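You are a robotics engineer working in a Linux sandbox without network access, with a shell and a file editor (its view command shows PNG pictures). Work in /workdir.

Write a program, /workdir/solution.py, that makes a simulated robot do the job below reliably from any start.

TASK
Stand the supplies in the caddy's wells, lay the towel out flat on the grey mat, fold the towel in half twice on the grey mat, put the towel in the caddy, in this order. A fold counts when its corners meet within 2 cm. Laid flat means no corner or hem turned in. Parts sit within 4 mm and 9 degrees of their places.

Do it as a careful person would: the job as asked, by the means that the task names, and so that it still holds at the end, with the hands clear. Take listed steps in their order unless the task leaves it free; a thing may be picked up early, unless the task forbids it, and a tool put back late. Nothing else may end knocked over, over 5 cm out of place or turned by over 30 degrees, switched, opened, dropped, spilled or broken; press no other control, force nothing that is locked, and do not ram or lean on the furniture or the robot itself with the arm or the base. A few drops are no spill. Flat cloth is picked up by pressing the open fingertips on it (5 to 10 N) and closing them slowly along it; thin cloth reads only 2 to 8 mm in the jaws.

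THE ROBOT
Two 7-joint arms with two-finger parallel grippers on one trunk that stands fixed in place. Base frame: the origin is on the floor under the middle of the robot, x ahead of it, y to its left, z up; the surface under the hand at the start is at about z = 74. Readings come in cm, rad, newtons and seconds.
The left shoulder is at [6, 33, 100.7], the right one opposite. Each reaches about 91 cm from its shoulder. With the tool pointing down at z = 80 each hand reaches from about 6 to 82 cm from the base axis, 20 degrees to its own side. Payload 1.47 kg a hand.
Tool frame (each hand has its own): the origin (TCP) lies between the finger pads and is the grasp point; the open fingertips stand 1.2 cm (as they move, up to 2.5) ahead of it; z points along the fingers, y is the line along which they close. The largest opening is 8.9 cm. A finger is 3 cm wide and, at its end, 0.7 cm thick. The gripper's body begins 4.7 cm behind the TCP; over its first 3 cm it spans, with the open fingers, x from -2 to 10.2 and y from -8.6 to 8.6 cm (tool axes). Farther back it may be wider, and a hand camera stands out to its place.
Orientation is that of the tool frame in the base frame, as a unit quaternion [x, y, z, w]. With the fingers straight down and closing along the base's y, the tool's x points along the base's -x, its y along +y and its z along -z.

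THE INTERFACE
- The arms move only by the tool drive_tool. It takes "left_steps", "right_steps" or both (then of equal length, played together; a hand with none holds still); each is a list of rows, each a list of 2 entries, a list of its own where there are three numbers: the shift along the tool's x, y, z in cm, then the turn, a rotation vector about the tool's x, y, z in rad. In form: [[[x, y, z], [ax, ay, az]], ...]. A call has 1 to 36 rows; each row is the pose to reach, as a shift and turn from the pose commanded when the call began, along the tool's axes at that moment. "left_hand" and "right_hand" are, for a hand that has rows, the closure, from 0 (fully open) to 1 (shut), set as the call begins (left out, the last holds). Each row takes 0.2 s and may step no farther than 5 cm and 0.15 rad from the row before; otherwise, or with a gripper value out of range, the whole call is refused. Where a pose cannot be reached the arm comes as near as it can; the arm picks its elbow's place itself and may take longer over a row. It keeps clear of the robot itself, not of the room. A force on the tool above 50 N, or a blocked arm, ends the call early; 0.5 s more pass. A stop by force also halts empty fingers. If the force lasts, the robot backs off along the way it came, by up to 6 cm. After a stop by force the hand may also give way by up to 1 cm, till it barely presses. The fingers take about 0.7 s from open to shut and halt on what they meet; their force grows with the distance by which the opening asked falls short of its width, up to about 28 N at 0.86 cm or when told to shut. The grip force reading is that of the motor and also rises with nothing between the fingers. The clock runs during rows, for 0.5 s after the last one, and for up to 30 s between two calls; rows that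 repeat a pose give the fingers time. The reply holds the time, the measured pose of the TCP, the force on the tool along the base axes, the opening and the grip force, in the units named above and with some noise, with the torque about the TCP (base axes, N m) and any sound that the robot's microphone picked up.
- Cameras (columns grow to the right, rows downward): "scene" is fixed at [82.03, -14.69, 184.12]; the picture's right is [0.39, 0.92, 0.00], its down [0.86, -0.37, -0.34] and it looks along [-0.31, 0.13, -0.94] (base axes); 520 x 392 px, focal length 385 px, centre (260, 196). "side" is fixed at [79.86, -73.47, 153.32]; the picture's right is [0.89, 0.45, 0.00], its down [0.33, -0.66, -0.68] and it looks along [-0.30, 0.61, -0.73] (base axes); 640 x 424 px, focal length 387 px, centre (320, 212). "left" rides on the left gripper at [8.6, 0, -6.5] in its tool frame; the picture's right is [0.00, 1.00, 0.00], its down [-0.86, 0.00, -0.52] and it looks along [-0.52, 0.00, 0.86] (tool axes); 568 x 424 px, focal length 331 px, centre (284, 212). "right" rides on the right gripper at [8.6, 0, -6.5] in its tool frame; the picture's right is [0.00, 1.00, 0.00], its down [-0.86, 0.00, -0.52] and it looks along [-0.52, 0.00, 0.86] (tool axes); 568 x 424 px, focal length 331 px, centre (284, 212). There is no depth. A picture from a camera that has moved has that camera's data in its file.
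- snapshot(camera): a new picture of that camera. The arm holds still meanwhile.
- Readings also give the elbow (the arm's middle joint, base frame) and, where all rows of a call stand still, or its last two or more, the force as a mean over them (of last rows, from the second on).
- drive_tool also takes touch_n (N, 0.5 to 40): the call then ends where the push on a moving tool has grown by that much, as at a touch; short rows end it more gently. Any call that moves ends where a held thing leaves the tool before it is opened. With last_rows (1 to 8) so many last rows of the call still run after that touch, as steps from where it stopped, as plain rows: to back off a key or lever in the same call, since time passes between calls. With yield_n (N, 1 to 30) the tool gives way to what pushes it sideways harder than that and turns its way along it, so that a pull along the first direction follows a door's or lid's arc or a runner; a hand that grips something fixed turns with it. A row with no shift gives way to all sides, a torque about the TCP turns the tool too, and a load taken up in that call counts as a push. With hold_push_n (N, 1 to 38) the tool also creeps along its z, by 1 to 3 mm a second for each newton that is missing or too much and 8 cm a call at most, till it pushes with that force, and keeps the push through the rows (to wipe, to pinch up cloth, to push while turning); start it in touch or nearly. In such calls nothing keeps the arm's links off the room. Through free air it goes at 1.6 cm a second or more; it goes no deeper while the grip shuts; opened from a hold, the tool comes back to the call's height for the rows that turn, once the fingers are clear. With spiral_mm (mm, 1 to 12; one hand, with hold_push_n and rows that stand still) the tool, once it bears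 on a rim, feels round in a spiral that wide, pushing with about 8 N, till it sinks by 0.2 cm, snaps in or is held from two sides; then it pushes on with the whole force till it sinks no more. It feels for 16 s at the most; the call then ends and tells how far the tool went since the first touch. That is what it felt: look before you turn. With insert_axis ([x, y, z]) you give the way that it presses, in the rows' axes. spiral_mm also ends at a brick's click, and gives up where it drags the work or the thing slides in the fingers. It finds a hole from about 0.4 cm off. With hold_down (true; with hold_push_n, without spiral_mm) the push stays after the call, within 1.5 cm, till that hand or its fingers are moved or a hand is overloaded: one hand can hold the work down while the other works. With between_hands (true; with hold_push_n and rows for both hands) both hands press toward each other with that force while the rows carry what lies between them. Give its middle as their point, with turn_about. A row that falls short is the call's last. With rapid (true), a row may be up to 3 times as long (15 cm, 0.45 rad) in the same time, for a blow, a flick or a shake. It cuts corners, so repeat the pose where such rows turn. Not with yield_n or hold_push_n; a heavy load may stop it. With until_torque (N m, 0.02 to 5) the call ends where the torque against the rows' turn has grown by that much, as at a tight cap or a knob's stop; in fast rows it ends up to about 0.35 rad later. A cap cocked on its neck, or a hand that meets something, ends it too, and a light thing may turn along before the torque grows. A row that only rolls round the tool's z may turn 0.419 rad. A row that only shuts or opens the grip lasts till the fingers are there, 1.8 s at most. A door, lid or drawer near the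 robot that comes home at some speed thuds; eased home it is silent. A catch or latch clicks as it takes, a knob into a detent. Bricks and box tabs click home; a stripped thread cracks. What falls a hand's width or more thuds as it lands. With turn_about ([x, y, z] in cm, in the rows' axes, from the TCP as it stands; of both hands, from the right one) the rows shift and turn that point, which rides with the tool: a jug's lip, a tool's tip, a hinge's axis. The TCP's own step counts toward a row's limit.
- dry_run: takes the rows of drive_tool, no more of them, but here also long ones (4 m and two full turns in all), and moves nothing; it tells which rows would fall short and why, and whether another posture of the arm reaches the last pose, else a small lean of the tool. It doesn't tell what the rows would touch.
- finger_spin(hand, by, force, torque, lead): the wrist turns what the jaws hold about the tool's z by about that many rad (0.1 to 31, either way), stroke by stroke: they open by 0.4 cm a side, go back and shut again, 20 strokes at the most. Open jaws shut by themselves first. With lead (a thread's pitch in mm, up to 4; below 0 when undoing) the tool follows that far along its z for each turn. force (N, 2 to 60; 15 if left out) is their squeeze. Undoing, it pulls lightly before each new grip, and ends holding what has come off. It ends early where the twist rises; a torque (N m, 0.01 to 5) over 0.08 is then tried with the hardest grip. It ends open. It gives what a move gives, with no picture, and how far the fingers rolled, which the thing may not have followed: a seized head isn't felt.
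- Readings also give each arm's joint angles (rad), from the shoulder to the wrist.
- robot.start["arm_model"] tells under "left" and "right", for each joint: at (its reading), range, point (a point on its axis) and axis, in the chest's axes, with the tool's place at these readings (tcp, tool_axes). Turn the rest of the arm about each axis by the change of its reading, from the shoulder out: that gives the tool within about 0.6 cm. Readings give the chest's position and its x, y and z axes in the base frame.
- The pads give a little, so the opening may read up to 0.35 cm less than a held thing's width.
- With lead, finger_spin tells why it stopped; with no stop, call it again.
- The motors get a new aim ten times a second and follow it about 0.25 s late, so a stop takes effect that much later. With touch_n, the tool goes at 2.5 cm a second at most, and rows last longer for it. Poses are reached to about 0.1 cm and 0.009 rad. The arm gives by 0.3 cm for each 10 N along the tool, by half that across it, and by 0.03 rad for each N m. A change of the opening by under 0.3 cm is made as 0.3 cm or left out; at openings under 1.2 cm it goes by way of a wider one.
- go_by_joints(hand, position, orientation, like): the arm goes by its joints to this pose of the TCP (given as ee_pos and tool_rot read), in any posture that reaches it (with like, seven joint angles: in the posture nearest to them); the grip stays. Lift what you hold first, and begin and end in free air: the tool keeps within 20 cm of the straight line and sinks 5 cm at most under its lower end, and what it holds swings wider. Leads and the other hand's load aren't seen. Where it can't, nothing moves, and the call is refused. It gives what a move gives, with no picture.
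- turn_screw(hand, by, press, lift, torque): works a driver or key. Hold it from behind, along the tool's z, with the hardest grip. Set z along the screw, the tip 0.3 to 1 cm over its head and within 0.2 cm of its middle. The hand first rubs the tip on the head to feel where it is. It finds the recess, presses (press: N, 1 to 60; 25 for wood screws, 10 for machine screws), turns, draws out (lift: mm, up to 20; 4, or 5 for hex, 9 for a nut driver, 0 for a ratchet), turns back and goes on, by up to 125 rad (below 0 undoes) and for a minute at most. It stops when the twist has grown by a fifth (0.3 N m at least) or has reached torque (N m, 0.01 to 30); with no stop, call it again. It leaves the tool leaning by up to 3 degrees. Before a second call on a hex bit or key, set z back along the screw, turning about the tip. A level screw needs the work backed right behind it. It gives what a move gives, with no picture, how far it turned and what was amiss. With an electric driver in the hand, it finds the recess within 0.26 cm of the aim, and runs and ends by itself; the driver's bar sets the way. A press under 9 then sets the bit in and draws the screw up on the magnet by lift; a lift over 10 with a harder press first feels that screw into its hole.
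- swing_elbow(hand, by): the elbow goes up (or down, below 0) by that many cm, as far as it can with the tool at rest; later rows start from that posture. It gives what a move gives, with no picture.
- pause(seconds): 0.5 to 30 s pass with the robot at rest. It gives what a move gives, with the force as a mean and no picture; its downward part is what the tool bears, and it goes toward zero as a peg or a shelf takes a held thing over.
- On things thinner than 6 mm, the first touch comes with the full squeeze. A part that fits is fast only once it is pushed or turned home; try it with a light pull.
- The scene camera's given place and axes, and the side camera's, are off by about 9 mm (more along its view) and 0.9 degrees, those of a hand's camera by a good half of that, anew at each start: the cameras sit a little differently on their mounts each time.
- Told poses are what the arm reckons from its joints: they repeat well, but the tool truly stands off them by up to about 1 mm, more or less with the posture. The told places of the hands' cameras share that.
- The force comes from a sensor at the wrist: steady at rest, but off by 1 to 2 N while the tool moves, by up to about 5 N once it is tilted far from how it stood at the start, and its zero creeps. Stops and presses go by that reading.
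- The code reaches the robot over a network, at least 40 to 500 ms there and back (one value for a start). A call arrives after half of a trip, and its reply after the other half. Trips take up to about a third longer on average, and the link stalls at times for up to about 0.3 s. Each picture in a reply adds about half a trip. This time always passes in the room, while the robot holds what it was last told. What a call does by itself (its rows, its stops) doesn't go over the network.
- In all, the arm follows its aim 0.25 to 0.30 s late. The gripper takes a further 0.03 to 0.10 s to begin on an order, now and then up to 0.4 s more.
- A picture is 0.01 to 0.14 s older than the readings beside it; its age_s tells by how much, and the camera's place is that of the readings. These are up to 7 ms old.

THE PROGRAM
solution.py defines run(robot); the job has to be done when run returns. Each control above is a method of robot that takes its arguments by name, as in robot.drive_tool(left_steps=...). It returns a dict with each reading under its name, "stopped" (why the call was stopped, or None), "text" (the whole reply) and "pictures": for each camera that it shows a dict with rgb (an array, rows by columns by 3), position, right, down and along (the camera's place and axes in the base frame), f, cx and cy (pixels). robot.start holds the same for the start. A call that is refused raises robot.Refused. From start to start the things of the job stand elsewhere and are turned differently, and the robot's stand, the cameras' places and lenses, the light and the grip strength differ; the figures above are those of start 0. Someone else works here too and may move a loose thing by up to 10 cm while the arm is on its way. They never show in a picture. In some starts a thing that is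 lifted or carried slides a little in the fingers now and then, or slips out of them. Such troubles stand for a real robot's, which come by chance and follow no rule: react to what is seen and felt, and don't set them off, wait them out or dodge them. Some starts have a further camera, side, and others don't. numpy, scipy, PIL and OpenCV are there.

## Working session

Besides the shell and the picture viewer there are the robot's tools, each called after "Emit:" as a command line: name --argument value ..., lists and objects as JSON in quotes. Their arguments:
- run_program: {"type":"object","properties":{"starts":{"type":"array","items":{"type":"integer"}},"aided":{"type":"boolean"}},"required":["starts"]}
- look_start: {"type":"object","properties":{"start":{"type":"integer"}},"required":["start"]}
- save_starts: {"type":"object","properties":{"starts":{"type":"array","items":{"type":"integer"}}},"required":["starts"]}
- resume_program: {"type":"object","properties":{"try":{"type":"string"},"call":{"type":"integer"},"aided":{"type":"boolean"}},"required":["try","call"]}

Start 0 reads:
t: 0.0
left_ee_pos: [37.96, 26.45, 106.82]
left_tool_rot: [0.0, 1.0, 0.0, 0.0]
left_ft_force: [0.0, 0.0, 0.0]
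left_ft_torque: [0.0, 0.0, 0.0]
left_opening: 8.89
left_grip_force: 0.0
left_joint angles: [1.398, -0.862, -0.766, 2.192, -0.557, 1.639, -2.344]
left_elbow: [6.19, 53.12, 122.6]
right_ee_pos: [38.35, -7.8, 106.31]
right_tool_rot: [0.0, 1.0, 0.0, 0.0]
right_ft_force: [0.0, 0.0, 0.0]
right_ft_torque: [0.0, 0.0, 0.0]
right_opening: 8.89
right_grip_force: 0.0
right_joint angles: [0.759, -0.234, -0.087, 2.011, -0.021, 1.365, -2.461]
right_elbow: [5.11, -34.51, 130.41]
chest position: [0.01, -0.0, 100.71]
chest axes: [[1.0, 0.0, 0.0], [0.0, 1.0, 0.0], [0.0, 0.0, 1.0]]
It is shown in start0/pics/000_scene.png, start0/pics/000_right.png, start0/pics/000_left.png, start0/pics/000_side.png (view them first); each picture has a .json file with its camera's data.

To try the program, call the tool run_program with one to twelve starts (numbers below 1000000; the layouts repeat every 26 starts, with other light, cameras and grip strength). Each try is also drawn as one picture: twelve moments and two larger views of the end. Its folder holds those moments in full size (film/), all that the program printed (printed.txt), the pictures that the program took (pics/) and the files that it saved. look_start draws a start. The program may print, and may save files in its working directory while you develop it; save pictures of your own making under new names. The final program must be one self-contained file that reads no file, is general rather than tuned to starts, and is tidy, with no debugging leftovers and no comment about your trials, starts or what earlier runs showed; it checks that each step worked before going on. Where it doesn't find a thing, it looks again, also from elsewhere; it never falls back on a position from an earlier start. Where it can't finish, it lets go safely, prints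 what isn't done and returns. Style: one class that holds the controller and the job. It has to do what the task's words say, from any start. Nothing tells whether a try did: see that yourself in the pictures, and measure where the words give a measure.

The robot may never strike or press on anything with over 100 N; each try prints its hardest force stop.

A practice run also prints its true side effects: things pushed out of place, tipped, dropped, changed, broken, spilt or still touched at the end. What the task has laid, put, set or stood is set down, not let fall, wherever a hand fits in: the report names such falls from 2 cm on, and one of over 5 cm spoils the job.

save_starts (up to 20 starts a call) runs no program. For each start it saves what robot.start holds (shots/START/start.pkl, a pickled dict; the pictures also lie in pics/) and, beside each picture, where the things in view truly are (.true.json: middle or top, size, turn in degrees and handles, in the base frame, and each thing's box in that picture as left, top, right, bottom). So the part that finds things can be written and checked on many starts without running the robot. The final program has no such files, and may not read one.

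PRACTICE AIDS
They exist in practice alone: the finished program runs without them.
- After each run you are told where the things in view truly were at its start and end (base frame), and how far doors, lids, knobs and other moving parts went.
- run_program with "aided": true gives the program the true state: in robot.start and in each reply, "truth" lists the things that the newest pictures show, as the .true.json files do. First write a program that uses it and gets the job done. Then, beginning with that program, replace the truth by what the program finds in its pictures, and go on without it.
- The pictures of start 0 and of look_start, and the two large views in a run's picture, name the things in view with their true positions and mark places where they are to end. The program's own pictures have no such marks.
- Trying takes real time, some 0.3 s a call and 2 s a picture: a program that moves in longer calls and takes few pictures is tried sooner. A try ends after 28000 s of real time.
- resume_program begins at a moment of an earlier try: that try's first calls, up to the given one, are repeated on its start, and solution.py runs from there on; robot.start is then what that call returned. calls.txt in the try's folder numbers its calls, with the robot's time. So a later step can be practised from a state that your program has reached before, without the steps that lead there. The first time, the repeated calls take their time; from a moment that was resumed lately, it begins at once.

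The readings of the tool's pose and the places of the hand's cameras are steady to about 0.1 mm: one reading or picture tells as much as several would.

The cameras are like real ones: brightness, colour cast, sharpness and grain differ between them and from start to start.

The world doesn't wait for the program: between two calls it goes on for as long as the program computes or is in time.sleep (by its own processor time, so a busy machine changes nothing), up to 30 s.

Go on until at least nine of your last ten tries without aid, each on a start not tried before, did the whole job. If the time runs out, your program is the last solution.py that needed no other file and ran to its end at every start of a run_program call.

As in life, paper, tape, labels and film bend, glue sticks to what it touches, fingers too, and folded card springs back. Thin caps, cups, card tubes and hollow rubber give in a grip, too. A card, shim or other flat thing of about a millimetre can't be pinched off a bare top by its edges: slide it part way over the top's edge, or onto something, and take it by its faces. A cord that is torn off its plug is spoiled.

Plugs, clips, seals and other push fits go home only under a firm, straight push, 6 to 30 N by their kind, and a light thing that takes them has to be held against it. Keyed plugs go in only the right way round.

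```bash
cd /workdir; ls -laR . | head -50; nproc; free -g; python3 -V; pip list 2>/dev/null | head -50
```

```text
.:
total 16
drwxr-xr-x  4 agent agent 4096 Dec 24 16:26 .
drwxr-xr-x 22 root  root  4096 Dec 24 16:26 ..
drwxr-xr-x  2 agent agent 4096 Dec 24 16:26 pics
drwxr-xr-x  3 agent agent 4096 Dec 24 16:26 start0

./pics:
total 8
drwxr-xr-x 2 agent agent 4096 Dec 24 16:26 .
drwxr-xr-x 4 agent agent 4096 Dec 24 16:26 ..

./start0:
total 12
drwxr-xr-x 3 agent agent 4096 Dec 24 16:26 .
drwxr-xr-x 4 agent agent 4096 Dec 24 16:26 ..
drwxr-xr-x 2 agent agent 4096 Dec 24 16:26 pics

./start0/pics:
total 1424
drwxr-xr-x 2 agent agent   4096 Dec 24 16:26 .
drwxr-xr-x 3 agent agent   4096 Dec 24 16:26 ..
-rw-r--r-- 1 agent agent    193 Jan  1  1970 000_left.json
-rw-r--r-- 1 agent agent 300495 Jan  1  1970 000_left.png
-rw-r--r-- 1 agent agent    193 Jan  1  1970 000_right.json
-rw-r--r-- 1 agent agent 356290 Jan  1  1970 000_right.png
-rw-r--r-- 1 agent agent    194 Jan  1  1970 000_scene.json
-rw-r--r-- 1 agent agent 324674 Jan  1  1970 000_scene.png
-rw-r--r-- 1 agent agent    193 Jan  1  1970 000_side.json
-rw-r--r-- 1 agent agent 443866 Jan  1  1970 000_side.png
2
               total        used        free      shared  buff/cache   available
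Mem:               3           0           3           0           0           3
Swap:              0           0           0
Python 3.13.15
```

View /workdir/start0/pics/000_scene.png

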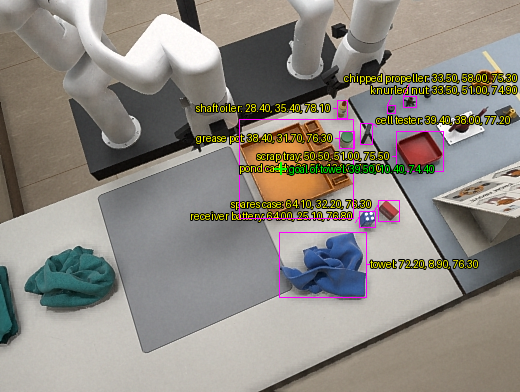

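View /workdir/start0/pics/000_side.png

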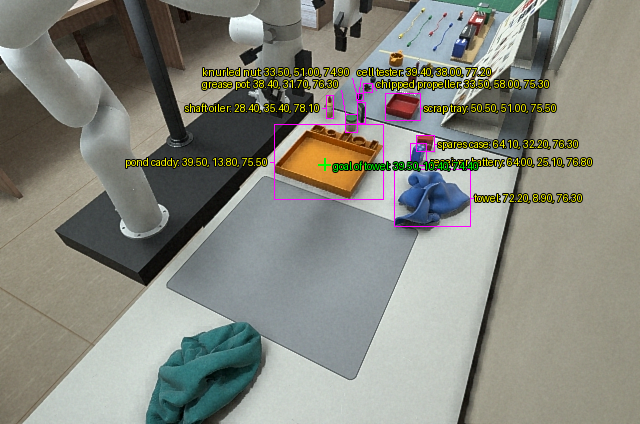

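View /workdir/start0/pics/000_left.png

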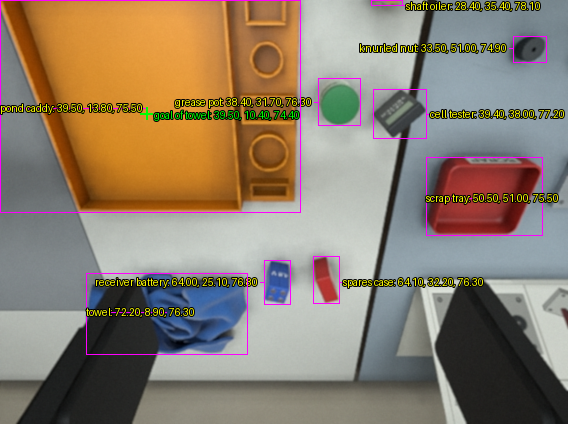

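View /workdir/start0/pics/000_right.png

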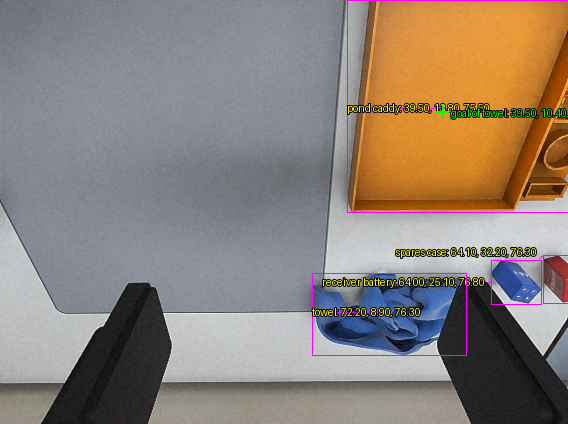

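Emit:
save_starts --starts '[0,1,2,3,4,5,6,7,8,9,10,11,12,13,14,15,16,17,18,19]'

```text
shots/0: start.pkl, pics/000_scene.true.json, pics/000_right.true.json, pics/000_left.true.json, pics/000_side.true.json
shots/1: start.pkl, pics/000_scene.true.json, pics/000_right.true.json, pics/000_left.true.json, pics/000_side.true.json
shots/2: start.pkl, pics/000_scene.true.json, pics/000_right.true.json, pics/000_left.true.json, pics/000_side.true.json
shots/3: start.pkl, pics/000_scene.true.json, pics/000_right.true.json, pics/000_left.true.json, pics/000_side.true.json
shots/4: start.pkl, pics/000_scene.true.json, pics/000_right.true.json, pics/000_left.true.json, pics/000_side.true.json
shots/5: start.pkl, pics/000_scene.true.json, pics/000_right.true.json, pics/000_left.true.json, pics/000_side.true.json
shots/6: start.pkl, pics/000_scene.true.json, pics/000_right.true.json, pics/000_left.true.json, pics/000_side.true.json
shots/7: start.pkl, pics/000_scene.true.json, pics/000_right.true.json, pics/000_left.true.json, pics/000_side.true.json
shots/8: start.pkl, pics/000_scene.true.json, pics/000_right.true.json, pics/000_left.true.json, pics/000_side.true.json
shots/9: start.pkl, pics/000_scene.true.json, pics/000_right.true.json, pics/000_left.true.json, pics/000_side.true.json
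shots/10: start.pkl, pics/000_scene.true.json, pics/000_right.true.json, pics/000_left.true.json, pics/000_side.true.json
shots/11: start.pkl, pics/000_scene.true.json, pics/000_right.true.json, pics/000_left.true.json, pics/000_side.true.json
shots/12: start.pkl, pics/000_scene.true.json, pics/000_right.true.json, pics/000_left.true.json, pics/000_side.true.json
shots/13: start.pkl, pics/000_scene.true.json, pics/000_right.true.json, pics/000_left.true.json, pics/000_side.true.json
shots/14: start.pkl, pics/000_scene.true.json, pics/000_right.true.json, pics/000_left.true.json, pics/000_side.true.json
shots/15: start.pkl, pics/000_scene.true.json, pics/000_right.true.json, pics/000_left.true.json, pics/000_side.true.json
shots/16: start.pkl, pics/000_scene.true.json, pics/000_right.true.json, pics/000_left.true.json, pics/000_side.true.json
shots/17: start.pkl, pics/000_scene.true.json, pics/000_right.true.json, pics/000_left.true.json, pics/000_side.true.json
shots/18: start.pkl, pics/000_scene.true.json, pics/000_right.true.json, pics/000_left.true.json, pics/000_side.true.json
shots/19: start.pkl, pics/000_scene.true.json, pics/000_right.true.json, pics/000_left.true.json, pics/000_side.true.json
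```

```bash
cd /workdir; cat start0/pics/*.json; python3 -c "
import numpy, scipy, cv2, PIL; print(numpy.__version__, scipy.__version__, cv2.__version__, PIL.__version__)"; python3 -c "import matplotlib" ; python3 -c "import skimage"; which gcc g++ cc; python3 -c "help('modules')" 2>/dev/null | tail -80
```

```text
{"position": [29.27, 26.43, 113.32], "right": [-0.0016, 1.0, 0.0015], "down": [0.8556, 0.0006, 0.5177], "along": [0.5177, 0.0021, -0.8556], "f": 330.6, "cx": 284.0, "cy": 212.0, "age_s": 0.031}{"position": [29.81, -7.66, 112.79], "right": [-0.0014, 1.0, 0.0013], "down": [0.8558, 0.0006, 0.5172], "along": [0.5172, 0.0019, -0.8558], "f": 330.6, "cx": 284.0, "cy": 212.0, "age_s": 0.033}{"position": [82.03, -14.69, 184.12], "right": [0.3919, 0.92, 0.0], "down": [0.8645, -0.3682, -0.3423], "along": [-0.3149, 0.1341, -0.9396], "f": 384.7, "cx": 260.0, "cy": 196.0, "age_s": 0.073}{"position": [79.86, -73.47, 153.32], "right": [0.8937, 0.4486, 0.0], "down": [0.329, -0.6554, -0.6798], "along": [-0.305, 0.6076, -0.7334], "f": 387.3, "cx": 320.0, "cy": 212.0, "age_s": 0.07}2.3.5 1.16.1 4.12.0 12.3.0
__future__          _string             fileinput           resource
__hello__           _strptime           fnmatch             rlcompleter
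__phello__          _struct             fractions           robot_link
_abc                _suggestions        fsspec              runpy
_aix_support        _symtable           ftplib              sched
_android_support    _sysconfig          functools           scipy
_apple_support      _sysconfigdata__linux_x86_64-linux-gnu gc                  secrets
_ast                _testbuffer         genericpath         select
_asyncio            _testcapi           getopt              selectors
_bisect             _testclinic         getpass             shelve
_blake2             _testclinic_limited gettext             shlex
_bz2                _testexternalinspection glfw                shutil
_codecs             _testimportmultiple glob                signal
_codecs_cn          _testinternalcapi   graphlib            site
_codecs_hk          _testlimitedcapi    grp                 smtplib
_codecs_iso2022     _testmultiphase     gzip                socket
_codecs_jp          _testsinglephase    hashlib             socketserver
_codecs_kr          _thread             heapq               sqlite3
_codecs_tw          _threading_local    hmac                sre_compile
_collections        _tokenize           html                sre_constants
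_collections_abc    _tracemalloc        http                sre_parse
_colorize           _typing             idlelib             ssl
_compat_pickle      _uuid               imaplib             stat
_compression        _warnings           importlib           statistics
_contextvars        _weakref            importlib_resources string
_csv                _weakrefset         inspect             stringprep
_ctypes             _xxtestfuzz         io                  struct
_ctypes_test        _zoneinfo           ipaddress           subprocess
_curses             abc                 itertools           symtable
_curses_panel       absl                json                sys
_datetime           antigravity         keyword             sysconfig
_dbm                argparse            linecache           syslog
_decimal            array               locale              tabnanny
_elementtree        ast                 logging             tarfile
_functools          asyncio             lzma                tempfile
_gdbm               atexit              mailbox             termios
_hashlib            base64              marshal             test
_heapq              bdb                 math                textwrap
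_imp                binascii            mimetypes           this
_interpchannels     bisect              mmap                threading
_interpqueues       builtins            modulefinder        time
_interpreters       bz2                 mujoco              timeit
_io                 cProfile            multiprocessing     tkinter
_ios_support        calendar            netrc               token
_json               cmath               ntpath              tokenize
_locale             cmd                 nturl2path          tomllib
_lsprof             code                numbers             trace
_lzma               codecs              numpy               traceback
_markupbase         codeop              opcode              tracemalloc
_md5                collections         operator            tty
_multibytecodec     colorsys            optparse            turtle
_multiprocessing    compileall          os                  turtledemo
_opcode             concurrent          pathlib             types
_opcode_metadata    configparser        pdb                 typing
_operator           contextlib          pickle              typing_extensions
_osx_support        contextvars         pickletools         unicodedata
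_pickle             copy                pkgutil             unittest
_posixshmem         copyreg             platform            urllib
_posixsubprocess    csv                 plistlib            uuid
_py_abc             ctypes              poplib              venv
_pydatetime         curses              posix               warnings
_pydecimal          cv2                 posixpath           wave
_pyio               dataclasses         pprint              weakref
_pylong             datetime            profile             webbrowser
_pyrepl             dbm                 pstats              wsgiref
_queue              decimal             pty                 xml
_random             difflib             pwd                 xmlrpc
_sha1               dis                 py_compile          xxlimited
_sha2               doctest             pyclbr              xxlimited_35
_sha3               email               pydoc               xxsubtype
_signal             encodings           pydoc_data          zipapp
_sitebuiltins       ensurepip           pyexpat             zipfile
_socket             enum                queue               zipimport
_sqlite3            errno               quopri              zipp
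_sre                etils               random              zlib
_ssl                faulthandler        re                  zoneinfo

Enter any module name to get more help.  Or, type "modules spam" to search
for modules whose name or summary contain the string "spam".
Traceback (most recent call last):
  File "<string>", line 1, in <module>
    import matplotlib
ModuleNotFoundError: No module named 'matplotlib'
Traceback (most recent call last):
  File "<string>", line 1, in <module>
    import skimage
ModuleNotFoundError: No module named 'skimage'
which: no gcc in (/usr/local/sbin:/usr/local/bin:/usr/sbin:/usr/bin:/sbin:/bin)
which: no g++ in (/usr/local/sbin:/usr/local/bin:/usr/sbin:/usr/bin:/sbin:/bin)
which: no cc in (/usr/local/sbin:/usr/local/bin:/usr/sbin:/usr/bin:/sbin:/bin)
```

Emit:
save_starts --starts '[20,21,22,23,24,25]'

```text
shots/20: start.pkl, pics/000_scene.true.json, pics/000_right.true.json, pics/000_left.true.json, pics/000_side.true.json
shots/21: start.pkl, pics/000_scene.true.json, pics/000_right.true.json, pics/000_left.true.json, pics/000_side.true.json
shots/22: start.pkl, pics/000_scene.true.json, pics/000_right.true.json, pics/000_left.true.json, pics/000_side.true.json
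shots/23: start.pkl, pics/000_scene.true.json, pics/000_right.true.json, pics/000_left.true.json, pics/000_side.true.json
shots/24: start.pkl, pics/000_scene.true.json, pics/000_right.true.json, pics/000_left.true.json, pics/000_side.true.json
shots/25: start.pkl, pics/000_scene.true.json, pics/000_right.true.json, pics/000_left.true.json, pics/000_side.true.json
```

```bash
cd /workdir; ls shots/0 shots/0/pics; cat shots/0/pics/000_scene.true.json; echo; python3 -c "
import pickle
s=pickle.load(open('shots/0/start.pkl','rb'))
for k,v in s.items():
    if k=='pictures':
        for c,p in v.items(): print(c,{a:(b.shape if hasattr(b,'shape') and a=='rgb' else b) for a,b in p.items()})
    else: print(k,repr(v))
"
```

```text
shots/0:
pics
start.pkl

shots/0/pics:
000_left.json
000_left.png
000_left.true.json
000_right.json
000_right.png
000_right.true.json
000_scene.json
000_scene.png
000_scene.true.json
000_side.json
000_side.png
000_side.true.json
{"time_s": 0.0, "things": [{"name": "receiver battery", "centre": [64.0, 25.1, 76.8], "size": [3.0, 3.0, 5.6], "yaw": 75.0, "tilt": 0, "foot_top_z": [74.0, 79.6], "box": [359, 211, 375, 227]}, {"name": "shaft oiler", "centre": [28.4, 35.4, 78.1], "size": [2.6, 2.6, 8.2], "yaw": 17.0, "tilt": 0, "foot_top_z": [74.0, 82.2], "box": [337, 100, 347, 118]}, {"name": "spares case", "centre": [64.1, 32.2, 76.3], "size": [5.0, 2.2, 4.6], "yaw": 20.0, "tilt": 0, "foot_top_z": [74.0, 78.6], "box": [378, 200, 399, 221]}, {"name": "grease pot", "centre": [38.4, 31.7, 76.3], "size": [3.9, 3.9, 4.7], "yaw": -125.0, "tilt": 0, "foot_top_z": [74.0, 78.7], "box": [339, 131, 354, 148]}, {"name": "cell tester", "centre": [39.4, 38.0, 77.2], "size": [4.0, 1.3, 6.4], "yaw": 135.0, "tilt": 0, "foot_top_z": [74.0, 80.4], "box": [360, 123, 372, 144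]}, {"name": "towel", "centre": [72.2, 8.9, 76.3], "corners": [[67.0, -4.0, 74.5], [74.4, -1.6, 77.0], [82.9, 14.6, 74.8], [65.8, 19.7, 75.4]], "top_z": 82.3, "own_corners": [[72.8, 16.6, 74.3], [65.0, 8.6, 74.4], [67.0, -4.0, 74.5], [77.6, 17.6, 76.1]], "lies_open": 0.23, "box": [279, 232, 366, 297]}, {"name": "grey mat", "top": [49.0, -24.2, 74.0], "size": [44.0, 49.0], "yaw": 90.0}, {"name": "caddy", "top": [39.5, 10.4, 74.4], "size": [20.0, 24.4], "yaw": 90.0}, {"name": "pond caddy", "centre": [39.5, 13.8, 75.5], "size": [27.5, 25.0, 3.0], "yaw": -90.0, "tilt": 0, "foot_top_z": [74.0, 77.0], "box": [239, 119, 353, 218]}, {"name": "knurled nut", "centre": [33.5, 51.0, 74.9], "size": [2.2, 2.2, 1.9], "yaw": -90.0, "tilt": 0, "foot_top_z": [74.0, 75.9], "box": [387, 105, 395, 113]}, {"name": "scrap tray", "centre": [50.5, 51.0, 75.5], "size": [11.0, 10.0, 3.0], "yaw": -90.0, "tilt": 0, "foot_top_z": [74.0, 77.0], "box": [396, 131, 443, 171]}, {"name": "chipped propeller", "centre": [33.5, 58.0, 75.3], "size": [3.7, 3.7, 2.6], "yaw": -90.0, "tilt": 0, "foot_top_z": [74.0, 76.6], "box": [403, 96, 416, 107]}]}
stopped None
text 't: 0.0\nleft_ee_pos: [37.96, 26.45, 106.82]\nleft_tool_rot: [0.0, 1.0, 0.0, 0.0]\nleft_ft_force: [0.0, 0.0, 0.0]\nleft_ft_torque: [0.0, 0.0, 0.0]\nleft_opening: 8.89\nleft_grip_force: 0.0\nleft_joint angles: [1.398, -0.862, -0.766, 2.192, -0.557, 1.639, -2.344]\nleft_elbow: [6.19, 53.12, 122.6]\nright_ee_pos: [38.35, -7.8, 106.31]\nright_tool_rot: [0.0, 1.0, 0.0, 0.0]\nright_ft_force: [0.0, 0.0, 0.0]\nright_ft_torque: [0.0, 0.0, 0.0]\nright_opening: 8.89\nright_grip_force: 0.0\nright_joint angles: [0.759, -0.234, -0.087, 2.011, -0.021, 1.365, -2.461]\nright_elbow: [5.11, -34.51, 130.41]\nchest position: [0.01, -0.0, 100.71]\nchest axes: [[1.0, 0.0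, 0.0], [0.0, 1.0, 0.0], [0.0, 0.0, 1.0]]'
t 0.0
left_ee_pos [37.96, 26.45, 106.82]
left_tool_rot [0.0, 1.0, 0.0, 0.0]
left_ft_force [0.0, 0.0, 0.0]
left_ft_torque [0.0, 0.0, 0.0]
left_opening 8.89
left_grip_force 0.0
left_joint angles [1.398, -0.862, -0.766, 2.192, -0.557, 1.639, -2.344]
left_elbow [6.19, 53.12, 122.6]
right_ee_pos [38.35, -7.8, 106.31]
right_tool_rot [0.0, 1.0, 0.0, 0.0]
right_ft_force [0.0, 0.0, 0.0]
right_ft_torque [0.0, 0.0, 0.0]
right_opening 8.89
right_grip_force 0.0
right_joint angles [0.759, -0.234, -0.087, 2.011, -0.021, 1.365, -2.461]
right_elbow [5.11, -34.51, 130.41]
chest position [0.01, -0.0, 100.71]
chest axes [[1.0, 0.0, 0.0], [0.0, 1.0, 0.0], [0.0, 0.0, 1.0]]
scene {'position': array([ 82.03, -14.69, 184.12]), 'right': array([0.3919, 0.92  , 0.    ]), 'down': array([ 0.8645, -0.3682, -0.3423]), 'along': array([-0.3149,  0.1341, -0.9396]), 'f': 384.7, 'cx': 260.0, 'cy': 196.0, 'age_s': 0.073, 'rgb': (392, 520, 3)}
right {'position': array([ 29.81,  -7.66, 112.79]), 'right': array([-0.0014,  1.    ,  0.0013]), 'down': array([8.558e-01, 6.000e-04, 5.172e-01]), 'along': array([ 0.5172,  0.0019, -0.8558]), 'f': 330.6, 'cx': 284.0, 'cy': 212.0, 'age_s': 0.033, 'rgb': (424, 568, 3)}
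left {'position': array([ 29.27,  26.43, 113.32]), 'right': array([-0.0016,  1.    ,  0.0015]), 'down': array([8.556e-01, 6.000e-04, 5.177e-01]), 'along': array([ 0.5177,  0.0021, -0.8556]), 'f': 330.6, 'cx': 284.0, 'cy': 212.0, 'age_s': 0.031, 'rgb': (424, 568, 3)}
side {'position': array([ 79.86, -73.47, 153.32]), 'right': array([0.8937, 0.4486, 0.    ]), 'down': array([ 0.329 , -0.6554, -0.6798]), 'along': array([-0.305 ,  0.6076, -0.7334]), 'f': 387.3, 'cx': 320.0, 'cy': 212.0, 'age_s': 0.07, 'rgb': (424, 640, 3)}
arm_model {'left': {'at': [1.39731, -0.86307, -0.76568, 2.19144, -0.55624, 1.63834, -2.34468], 'range': [[-3.05433, 3.05433], [-2.02458, 2.05949], [-3.05433, 3.05433], [-0.05236, 3.15905], [-3.05433, 3.05433], [-1.65806, 3.10669], [-3.05433, 3.05433]], 'point': [[6.0, 33.0, 0.0], [6.0, 33.0, 0.0], [2.16, 54.93, 19.05], [6.17, 53.13, 21.93], [32.67, 31.87, 30.8], [32.67, 31.87, 30.8], [37.98, 26.43, 21.1]], 'axis': [[0.0, 0.0, -1.0], [0.985, 0.1725, 0.0], [0.1311, -0.7484, -0.6502], [0.6324, 0.5682, -0.5266], [-0.6973, 0.7136, -0.0674], [0.7152, 0.6989, 0.0002], [-0.0001, -0.0002, 1.0]], 'slides': [False, False, False, False, False, False, False], 'tcp': [37.98, 26.44, 6.12], 'tool_axes': [[-1.0, 0.0, -0.0001], [0.0, 1.0, 0.0002], [0.0001, 0.0002, -1.0]]}, 'right': {'at': [0.75992, -0.23457, -0.08639, 2.01027, -0.02042, 1.36537, -2.46179], 'range': [[-3.05433, 3.05433], [-2.02458, 2.05949], [-3.05433, 3.05433], [-0.05236, 3.15905], [-3.05433, 3.05433], [-1.65806, 3.10669], [-3.05433, 3.05433]], 'point': [[6.0, -33.0, 0.0], [6.0, -33.0, 0.0], [1.06, -37.69, 28.5], [5.06, -34.52, 29.71], [32.46, -12.56, 30.3], [32.46, -12.56, 30.3], [38.37, -7.78, 20.6]], 'axis': [[0.0, 0.0, 1.0], [-0.6888, 0.7249, 0.0], [-0.1685, -0.1601, 0.9726], [-0.6254, 0.78, 0.0201], [0.7612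, 0.6155, -0.2043], [-0.6288, 0.7776, 0.0], [-0.0002, -0.0001, -1.0]], 'slides': [False, False, False, False, False, False, False], 'tcp': [38.37, -7.79, 5.62], 'tool_axes': [[-1.0, -0.0001, 0.0002], [-0.0001, 1.0, -0.0001], [-0.0002, -0.0001, -1.0]]}}
```

```bash
cd /workdir; cat > tools.py <<'E'
import pickle, json, glob, numpy as np, cv2
def load(i): return pickle.load(open(f'/workdir/shots/{i}/start.pkl','rb'))
def truth(i):
    d={}
    for f in sorted(glob.glob(f'/workdir/shots/{i}/pics/*.true.json')):
        for t in json.load(open(f))['things']: d[t['name']]=t
    return d
def sheet(ims,cols,name,scale=1,labels=None):
    h=max(i.shape[0] for i in ims); w=max(i.shape[1] for i in ims)
    rows=(len(ims)+cols-1)//cols
    out=np.zeros((rows*h,cols*w,3),np.uint8)
    for k,i in enumerate(ims):
        if i.ndim==2: i=np.dstack([i]*3)
        i=np.ascontiguousarray(i.astype(np.uint8))
        if labels is not None: cv2.putText(i,str(labels[k]),(4,18),0,0.6,(255,255,0),2)
        out[k//cols*h:k//cols*h+i.shape[0],k%cols*w:k%cols*w+i.shape[1]]=i
    if scale!=1: out=cv2.resize(out,None,fx=scale,fy=scale,interpolation=cv2.INTER_AREA if scale<1 else cv2.INTER_CUBIC)
    cv2.imwrite(name,out[...,::-1])
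E
mkdir -p v; python3 -c "
from tools import *
for i in range(26):
    s=load(i); t=truth(i)
    print('==',i,list(s['pictures']),s['left_ee_pos'],s['right_ee_pos'],s['pictures']['scene']['position'],s['pictures']['scene']['rgb'].shape,s['pictures']['left']['rgb'].shape,s['pictures']['left']['f'])
    for n,x in t.items():
        if i<8 or n in('grey mat','caddy','towel'): print('   ',n,x.get('centre',x.get('top')),x.get('size'),x.get('yaw'),x.get('lies_open',''))
sheet([load(i)['pictures']['scene']['rgb'] for i in range(12)],3,'v/a.png',labels=range(12))
sheet([load(i)['pictures']['scene']['rgb'] for i in range(12,26)],4,'v/b.png',labels=range(12,26))
"
```

```text
== 0 ['scene', 'right', 'left', 'side'] [37.96, 26.45, 106.82] [38.35, -7.8, 106.31] [ 82.03 -14.69 184.12] (392, 520, 3) (424, 568, 3) 330.6
    receiver battery [64.0, 25.1, 76.8] [3.0, 3.0, 5.6] 75.0 
    shaft oiler [28.4, 35.4, 78.1] [2.6, 2.6, 8.2] 17.0 
    spares case [64.1, 32.2, 76.3] [5.0, 2.2, 4.6] 20.0 
    grease pot [38.4, 31.7, 76.3] [3.9, 3.9, 4.7] -125.0 
    cell tester [39.4, 38.0, 77.2] [4.0, 1.3, 6.4] 135.0 
    towel [72.2, 8.9, 76.3] None None 0.23
    grey mat [49.0, -24.2, 74.0] [44.0, 49.0] 90.0 
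    caddy [39.5, 10.4, 74.4] [20.0, 24.4] 90.0 
    pond caddy [39.5, 13.8, 75.5] [27.5, 25.0, 3.0] -90.0 
    knurled nut [33.5, 51.0, 74.9] [2.2, 2.2, 1.9] -90.0 
    scrap tray [50.5, 51.0, 75.5] [11.0, 10.0, 3.0] -90.0 
    chipped propeller [33.5, 58.0, 75.3] [3.7, 3.7, 2.6] -90.0 
== 1 ['scene', 'right', 'left', 'side'] [47.86, 35.44, 104.67] [49.76, -1.76, 106.85] [ 68.05   6.5  188.26] (392, 520, 3) (424, 568, 3) 330.6
    receiver battery [60.5, 32.3, 76.8] [3.0, 3.0, 5.6] -85.0 
    shaft oiler [35.2, 39.1, 78.1] [2.6, 2.6, 8.2] -74.0 
    spares case [61.9, 38.7, 76.3] [5.0, 2.2, 4.6] -8.0 
    grease pot [75.1, 31.0, 76.3] [3.9, 3.9, 4.7] -99.0 
    cell tester [70.9, 36.9, 77.2] [4.0, 1.3, 6.4] -9.0 
    towel [72.4, 15.0, 76.4] None None 0.22
    grey mat [54.0, -19.2, 74.0] [44.0, 49.0] 90.0 
    caddy [44.5, 15.4, 74.4] [20.0, 24.4] 90.0 
    pond caddy [44.5, 18.8, 75.5] [27.5, 25.0, 3.0] -90.0 
    scrap tray [55.5, 56.0, 75.5] [11.0, 10.0, 3.0] -90.0 
    knurled nut [38.5, 56.0, 74.9] [2.2, 2.2, 1.9] -90.0 
    chipped propeller [38.5, 63.0, 75.3] [3.7, 3.7, 2.6] -90.0 
== 2 ['scene', 'right', 'left', 'side'] [39.69, 40.71, 108.63] [46.25, -0.66, 105.99] [ 43.    10.04 193.55] (392, 520, 3) (424, 568, 3) 330.6
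    receiver battery [76.0, 39.2, 76.8] [3.0, 3.0, 5.6] -83.0 
    shaft oiler [67.6, 34.7, 78.1] [2.6, 2.6, 8.2] -96.0 
    spares case [47.7, 38.1, 76.3] [5.0, 2.2, 4.6] -75.0 
    grease pot [33.8, 40.3, 76.3] [3.9, 3.9, 4.7] 155.0 
    cell tester [57.7, 42.8, 77.2] [4.0, 1.3, 6.4] 2.0 
    towel [73.2, 16.3, 76.4] None None 0.22
    grey mat [54.0, -19.2, 74.0] [44.0, 49.0] 90.0 
    caddy [44.5, 15.4, 74.4] [20.0, 24.4] 90.0 
    knurled nut [38.5, 70.0, 74.9] [2.2, 2.2, 1.9] -90.0 
    pond caddy [44.5, 18.8, 75.5] [27.5, 25.0, 3.0] -90.0 
    chipped propeller [38.5, 63.0, 75.3] [3.7, 3.7, 2.6] -90.0 
    scrap tray [55.5, 56.0, 75.5] [11.0, 10.0, 3.0] -90.0 
== 3 ['scene', 'right', 'left', 'side'] [35.41, 29.85, 110.46] [38.96, -3.91, 108.63] [ 72.84 -26.57 184.58] (392, 520, 3) (424, 568, 3) 330.6
    receiver battery [68.0, 26.0, 76.8] [3.0, 3.0, 5.6] 37.0 
    shaft oiler [28.8, 32.8, 78.1] [2.6, 2.6, 8.2] -5.0 
    spares case [60.2, 26.7, 76.3] [5.0, 2.2, 4.6] 13.0 
    grease pot [34.9, 33.8, 76.3] [3.9, 3.9, 4.7] 33.0 
    cell tester [55.5, 31.6, 77.2] [4.0, 1.3, 6.4] -177.0 
    towel [73.0, 11.2, 76.3] None None 0.23
    grey mat [49.0, -24.2, 74.0] [44.0, 49.0] 90.0 
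    caddy [39.5, 10.4, 74.4] [20.0, 24.4] 90.0 
    pond caddy [39.5, 13.8, 75.5] [27.5, 25.0, 3.0] -90.0 
    knurled nut [33.5, 51.0, 74.9] [2.2, 2.2, 1.9] -90.0 
    scrap tray [50.5, 51.0, 75.5] [11.0, 10.0, 3.0] -90.0 
== 4 ['scene', 'right', 'left', 'side'] [38.19, 56.8, 105.87] [40.44, -22.5, 109.41] [ 35.74  12.06 205.72] (392, 520, 3) (424, 568, 3) 330.6
    receiver battery [51.9, 15.3, 76.8] [3.0, 3.0, 5.6] 88.0 
    shaft oiler [34.5, 15.3, 78.1] [2.6, 2.6, 8.2] -85.0 
    spares case [60.3, 6.3, 76.3] [5.0, 2.2, 4.6] 66.0 
    grease pot [45.4, 13.5, 76.3] [3.9, 3.9, 4.7] -109.0 
    cell tester [67.3, 11.6, 77.2] [4.0, 1.3, 6.4] -161.0 
    towel [65.1, -12.9, 76.4] None None 0.22
    grey mat [49.0, -44.2, 74.0] [44.0, 49.0] 90.0 
    caddy [39.5, -9.6, 74.4] [20.0, 24.4] 90.0 
    propeller nozzle [36.5, 64.0, 75.8] [10.8, 5.8, 3.7] -90.0 
    spinner nut [33.5, 51.0, 75.2] [2.0, 2.0, 2.4] -90.0 
    knurled nut [33.5, 31.0, 74.9] [2.2, 2.2, 1.9] -90.0 
    chipped propeller [33.5, 38.0, 75.3] [3.7, 3.7, 2.6] -90.0 
    pond caddy [39.5, -6.2, 75.5] [27.5, 25.0, 3.0] -90.0 
    scrap tray [50.5, 31.0, 75.5] [11.0, 10.0, 3.0] -90.0 
    leaflet [75.4, 48.0, 87.3] [42.0, 19.3, 26.5] -90.0 
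== 5 ['scene', 'right', 'left', 'side'] [39.1, 36.35, 104.69] [38.99, -3.92, 107.07] [ 73.32  12.04 186.66] (392, 520, 3) (424, 568, 3) 330.6
    receiver battery [66.0, 37.4, 76.8] [3.0, 3.0, 5.6] -122.0 
    shaft oiler [55.4, 36.6, 78.1] [2.6, 2.6, 8.2] -3.0 
    spares case [75.8, 36.1, 76.3] [5.0, 2.2, 4.6] -61.0 
    grease pot [38.9, 42.7, 76.3] [3.9, 3.9, 4.7] -134.0 
    cell tester [58.3, 46.6, 77.2] [4.0, 1.3, 6.4] -137.0 
    towel [66.3, 13.8, 76.4] None None 0.23
    grey mat [49.0, -14.2, 74.0] [44.0, 49.0] 90.0 
    caddy [39.5, 20.4, 74.4] [20.0, 24.4] 90.0 
    pond caddy [39.5, 23.8, 75.5] [27.5, 25.0, 3.0] -90.0 
    knurled nut [33.5, 61.0, 74.9] [2.2, 2.2, 1.9] -90.0 
    scrap tray [50.5, 61.0, 75.5] [11.0, 10.0, 3.0] -90.0 
== 6 ['scene', 'right', 'left', 'side'] [6.8, 73.04, 104.18] [46.25, 1.31, 101.3] [ 58.33  33.86 193.52] (392, 520, 3) (424, 568, 3) 330.6
    receiver battery [61.1, 63.7, 76.8] [3.0, 3.0, 5.6] 93.0 
    shaft oiler [29.2, 62.3, 78.1] [2.6, 2.6, 8.2] 75.0 
    spares case [67.1, 55.6, 76.3] [5.0, 2.2, 4.6] 89.0 
    grease pot [47.3, 63.9, 76.3] [3.9, 3.9, 4.7] 146.0 
    cell tester [24.2, 64.7, 77.2] [4.0, 1.3, 6.4] 109.0 
    towel [64.2, 38.4, 76.3] None None 0.23
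    grey mat [49.0, 5.8, 74.0] [44.0, 49.0] 90.0 
    caddy [39.5, 40.4, 74.4] [20.0, 24.4] 90.0 
    teal t-shirt [47.6, -28.2, 76.6] None None 0.22
    knurled nut [33.5, 81.0, 74.9] [2.2, 2.2, 1.9] -90.0 
    chipped propeller [33.5, 88.0, 75.3] [3.7, 3.7, 2.6] -90.0 
== 7 ['scene', 'right', 'left', 'side'] [41.57, 26.99, 106.68] [38.36, -7.75, 106.97] [ 43.99 -28.91 223.51] (392, 520, 3) (424, 568, 3) 330.6
    receiver battery [57.0, 22.2, 76.8] [3.0, 3.0, 5.6] -72.0 
    shaft oiler [34.0, 35.7, 78.1] [2.6, 2.6, 8.2] -135.0 
    spares case [58.0, 32.8, 76.3] [5.0, 2.2, 4.6] 22.0 
    grease pot [43.8, 34.8, 76.3] [3.9, 3.9, 4.7] -130.0 
    cell tester [67.5, 32.3, 77.2] [4.0, 1.3, 6.4] -138.0 
    towel [63.7, 4.8, 76.4] None None 0.24
    grey mat [49.0, -24.2, 74.0] [44.0, 49.0] 90.0 
    caddy [39.5, 10.4, 74.4] [20.0, 24.4] 90.0 
    pond caddy [39.5, 13.8, 75.5] [27.5, 25.0, 3.0] -90.0 
    knurled nut [33.5, 51.0, 74.9] [2.2, 2.2, 1.9] -90.0 
    scrap tray [50.5, 51.0, 75.5] [11.0, 10.0, 3.0] -90.0 
    chipped propeller [33.5, 58.0, 75.3] [3.7, 3.7, 2.6] -90.0 
== 8 ['scene', 'right', 'left', 'side'] [50.96, 35.03, 103.63] [46.22, -2.99, 110.86] [ 82.23   8.54 185.02] (392, 520, 3) (424, 568, 3) 330.6
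    towel [76.6, 12.6, 76.1] None None 0.3
    grey mat [54.0, -19.2, 74.0] [44.0, 49.0] 90.0 
    caddy [44.5, 15.4, 74.4] [20.0, 24.4] 90.0 
== 9 ['scene', 'right', 'left', 'side'] [38.61, 25.55, 107.7] [38.83, -5.17, 109.55] [ 78.47 -11.97 184.77] (392, 520, 3) (424, 568, 3) 330.6
    towel [63.2, 8.2, 76.3] None None 0.23
    grey mat [49.0, -24.2, 74.0] [44.0, 49.0] 90.0 
    caddy [39.5, 10.4, 74.4] [20.0, 24.4] 90.0 
== 10 ['scene', 'right', 'left', 'side'] [36.29, 28.66, 110.78] [45.75, -6.53, 103.14] [ 74.14 -23.93 221.67] (392, 520, 3) (424, 568, 3) 330.6
    towel [66.1, 9.0, 76.3] None None 0.23
    grey mat [49.0, -24.2, 74.0] [44.0, 49.0] 90.0 
    caddy [39.5, 10.4, 74.4] [20.0, 24.4] 90.0 
== 11 ['scene', 'right', 'left', 'side'] [42.13, 26.42, 102.75] [37.78, -10.31, 110.64] [ 74.74 -28.9  221.94] (392, 520, 3) (424, 568, 3) 330.6
    towel [64.8, 9.7, 76.3] None None 0.23
    grey mat [49.0, -24.2, 74.0] [44.0, 49.0] 90.0 
    caddy [39.5, 10.4, 74.4] [20.0, 24.4] 90.0 
== 12 ['scene', 'right', 'left', 'side'] [42.87, 17.27, 100.9] [39.94, -23.37, 109.1] [ 29.08  -4.18 187.49] (392, 520, 3) (424, 568, 3) 330.6
    towel [67.4, -13.1, 76.3] None None 0.24
    grey mat [49.0, -44.2, 74.0] [44.0, 49.0] 90.0 
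    caddy [39.5, -9.6, 74.4] [20.0, 24.4] 90.0 
== 13 ['scene', 'right', 'left', 'side'] [18.6, 71.0, 108.47] [46.14, 3.16, 102.94] [ 29.85  54.57 186.65] (392, 520, 3) (424, 568, 3) 330.6
    towel [71.0, 46.9, 76.4] None None 0.23
    grey mat [49.0, 15.8, 74.0] [44.0, 49.0] 90.0 
    caddy [39.5, 50.4, 74.4] [20.0, 24.4] 90.0 
== 14 ['scene', 'right', 'left', 'side'] [37.07, 27.68, 110.13] [44.76, -11.86, 102.79] [ 57.81 -11.67 191.31] (392, 520, 3) (424, 568, 3) 330.6
    towel [66.8, 7.4, 76.4] None None 0.23
    grey mat [54.0, -29.2, 74.0] [44.0, 49.0] 90.0 
    caddy [44.5, 5.4, 74.4] [20.0, 24.4] 90.0 
== 15 ['scene', 'right', 'left', 'side'] [50.8, 32.47, 103.5] [38.68, -5.72, 107.28] [ 36.83   8.78 189.72] (392, 520, 3) (424, 568, 3) 330.6
    towel [70.0, 11.4, 76.4] None None 0.23
    grey mat [49.0, -24.2, 74.0] [44.0, 49.0] 90.0 
    caddy [39.5, 10.4, 74.4] [20.0, 24.4] 90.0 
== 16 ['scene', 'right', 'left', 'side'] [38.26, 32.69, 106.27] [46.07, -4.57, 103.7] [ 75.27   7.8  186.9 ] (392, 520, 3) (424, 568, 3) 330.6
    towel [72.9, 17.7, 76.3] None None 0.23
    grey mat [54.0, -19.2, 74.0] [44.0, 49.0] 90.0 
    caddy [44.5, 15.4, 74.4] [20.0, 24.4] 90.0 
== 17 ['scene', 'right', 'left', 'side'] [6.81, 73.05, 111.49] [46.25, 0.96, 110.84] [ 46.79  52.02 191.94] (392, 520, 3) (424, 568, 3) 330.6
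    towel [71.1, 51.2, 76.3] None None 0.23
    grey mat [49.0, 20.8, 74.0] [44.0, 49.0] 90.0 
    caddy [39.5, 55.4, 74.4] [20.0, 24.4] 90.0 
== 18 ['scene', 'right', 'left', 'side'] [33.63, 20.12, 111.49] [38.98, -3.69, 104.99] [ 81.2  -13.92 182.46] (392, 520, 3) (424, 568, 3) 330.6
    towel [68.8, 5.6, 76.4] None None 0.23
    grey mat [49.0, -24.2, 74.0] [44.0, 49.0] 90.0 
    caddy [39.5, 10.4, 74.4] [20.0, 24.4] 90.0 
== 19 ['scene', 'right', 'left', 'side'] [39.83, 23.61, 103.59] [38.84, -4.96, 108.4] [ 71.83  22.73 182.87] (392, 520, 3) (424, 568, 3) 330.6
    towel [69.9, 5.3, 76.3] None None 0.23
    grey mat [49.0, -24.2, 74.0] [44.0, 49.0] 90.0 
    caddy [39.5, 10.4, 74.4] [20.0, 24.4] 90.0 
== 20 ['scene', 'right', 'left', 'side'] [46.18, 3.39, 110.54] [41.43, -33.69, 103.84] [ 82.5  -29.71 185.26] (392, 520, 3) (424, 568, 3) 330.6
    towel [68.8, -21.1, 76.4] None None 0.22
    grey mat [49.0, -54.2, 74.0] [44.0, 49.0] 90.0 
    caddy [39.5, -19.6, 74.4] [20.0, 24.4] 90.0 
== 21 ['scene', 'right', 'left', 'side'] [40.4, 34.89, 103.81] [45.32, -9.53, 105.42] [ 49.44   2.3  193.13] (392, 520, 3) (424, 568, 3) 330.6
    towel [68.2, 12.1, 76.4] None None 0.23
    grey mat [49.0, -24.2, 74.0] [44.0, 49.0] 90.0 
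    caddy [39.5, 10.4, 74.4] [20.0, 24.4] 90.0 
== 22 ['scene', 'right', 'left', 'side'] [46.78, 32.39, 102.97] [45.09, -10.68, 103.69] [ 67.64 -32.52 186.16] (392, 520, 3) (424, 568, 3) 330.6
    towel [63.5, 6.7, 76.3] None None 0.23
    grey mat [49.0, -24.2, 74.0] [44.0, 49.0] 90.0 
    caddy [39.5, 10.4, 74.4] [20.0, 24.4] 90.0 
== 23 ['scene', 'right', 'left', 'side'] [30.72, 64.5, 110.67] [50.66, -8.65, 104.0] [ 59.48  -1.49 203.44] (392, 520, 3) (424, 568, 3) 330.6
    towel [70.1, 3.5, 76.3] None None 0.23
    grey mat [54.0, -29.2, 74.0] [44.0, 49.0] 90.0 
    caddy [44.5, 5.4, 74.4] [20.0, 24.4] 90.0 
== 24 ['scene', 'right', 'left', 'side'] [18.64, 70.98, 107.42] [46.18, 2.69, 107.65] [ 79.04  26.98 186.97] (392, 520, 3) (424, 568, 3) 330.6
    towel [71.5, 43.2, 76.4] None None 0.23
    grey mat [54.0, 10.8, 74.0] [44.0, 49.0] 90.0 
    caddy [44.5, 45.4, 74.4] [20.0, 24.4] 90.0 
== 25 ['scene', 'right', 'left', 'side'] [42.72, 48.96, 105.66] [34.76, -30.55, 111.41] [ 68.46  22.41 202.19] (392, 520, 3) (424, 568, 3) 330.6
    towel [73.2, -25.7, 76.4] None None 0.23
    grey mat [54.0, -59.2, 74.0] [44.0, 49.0] 90.0 
    caddy [44.5, -24.6, 74.4] [20.0, 24.4] 90.0 
```

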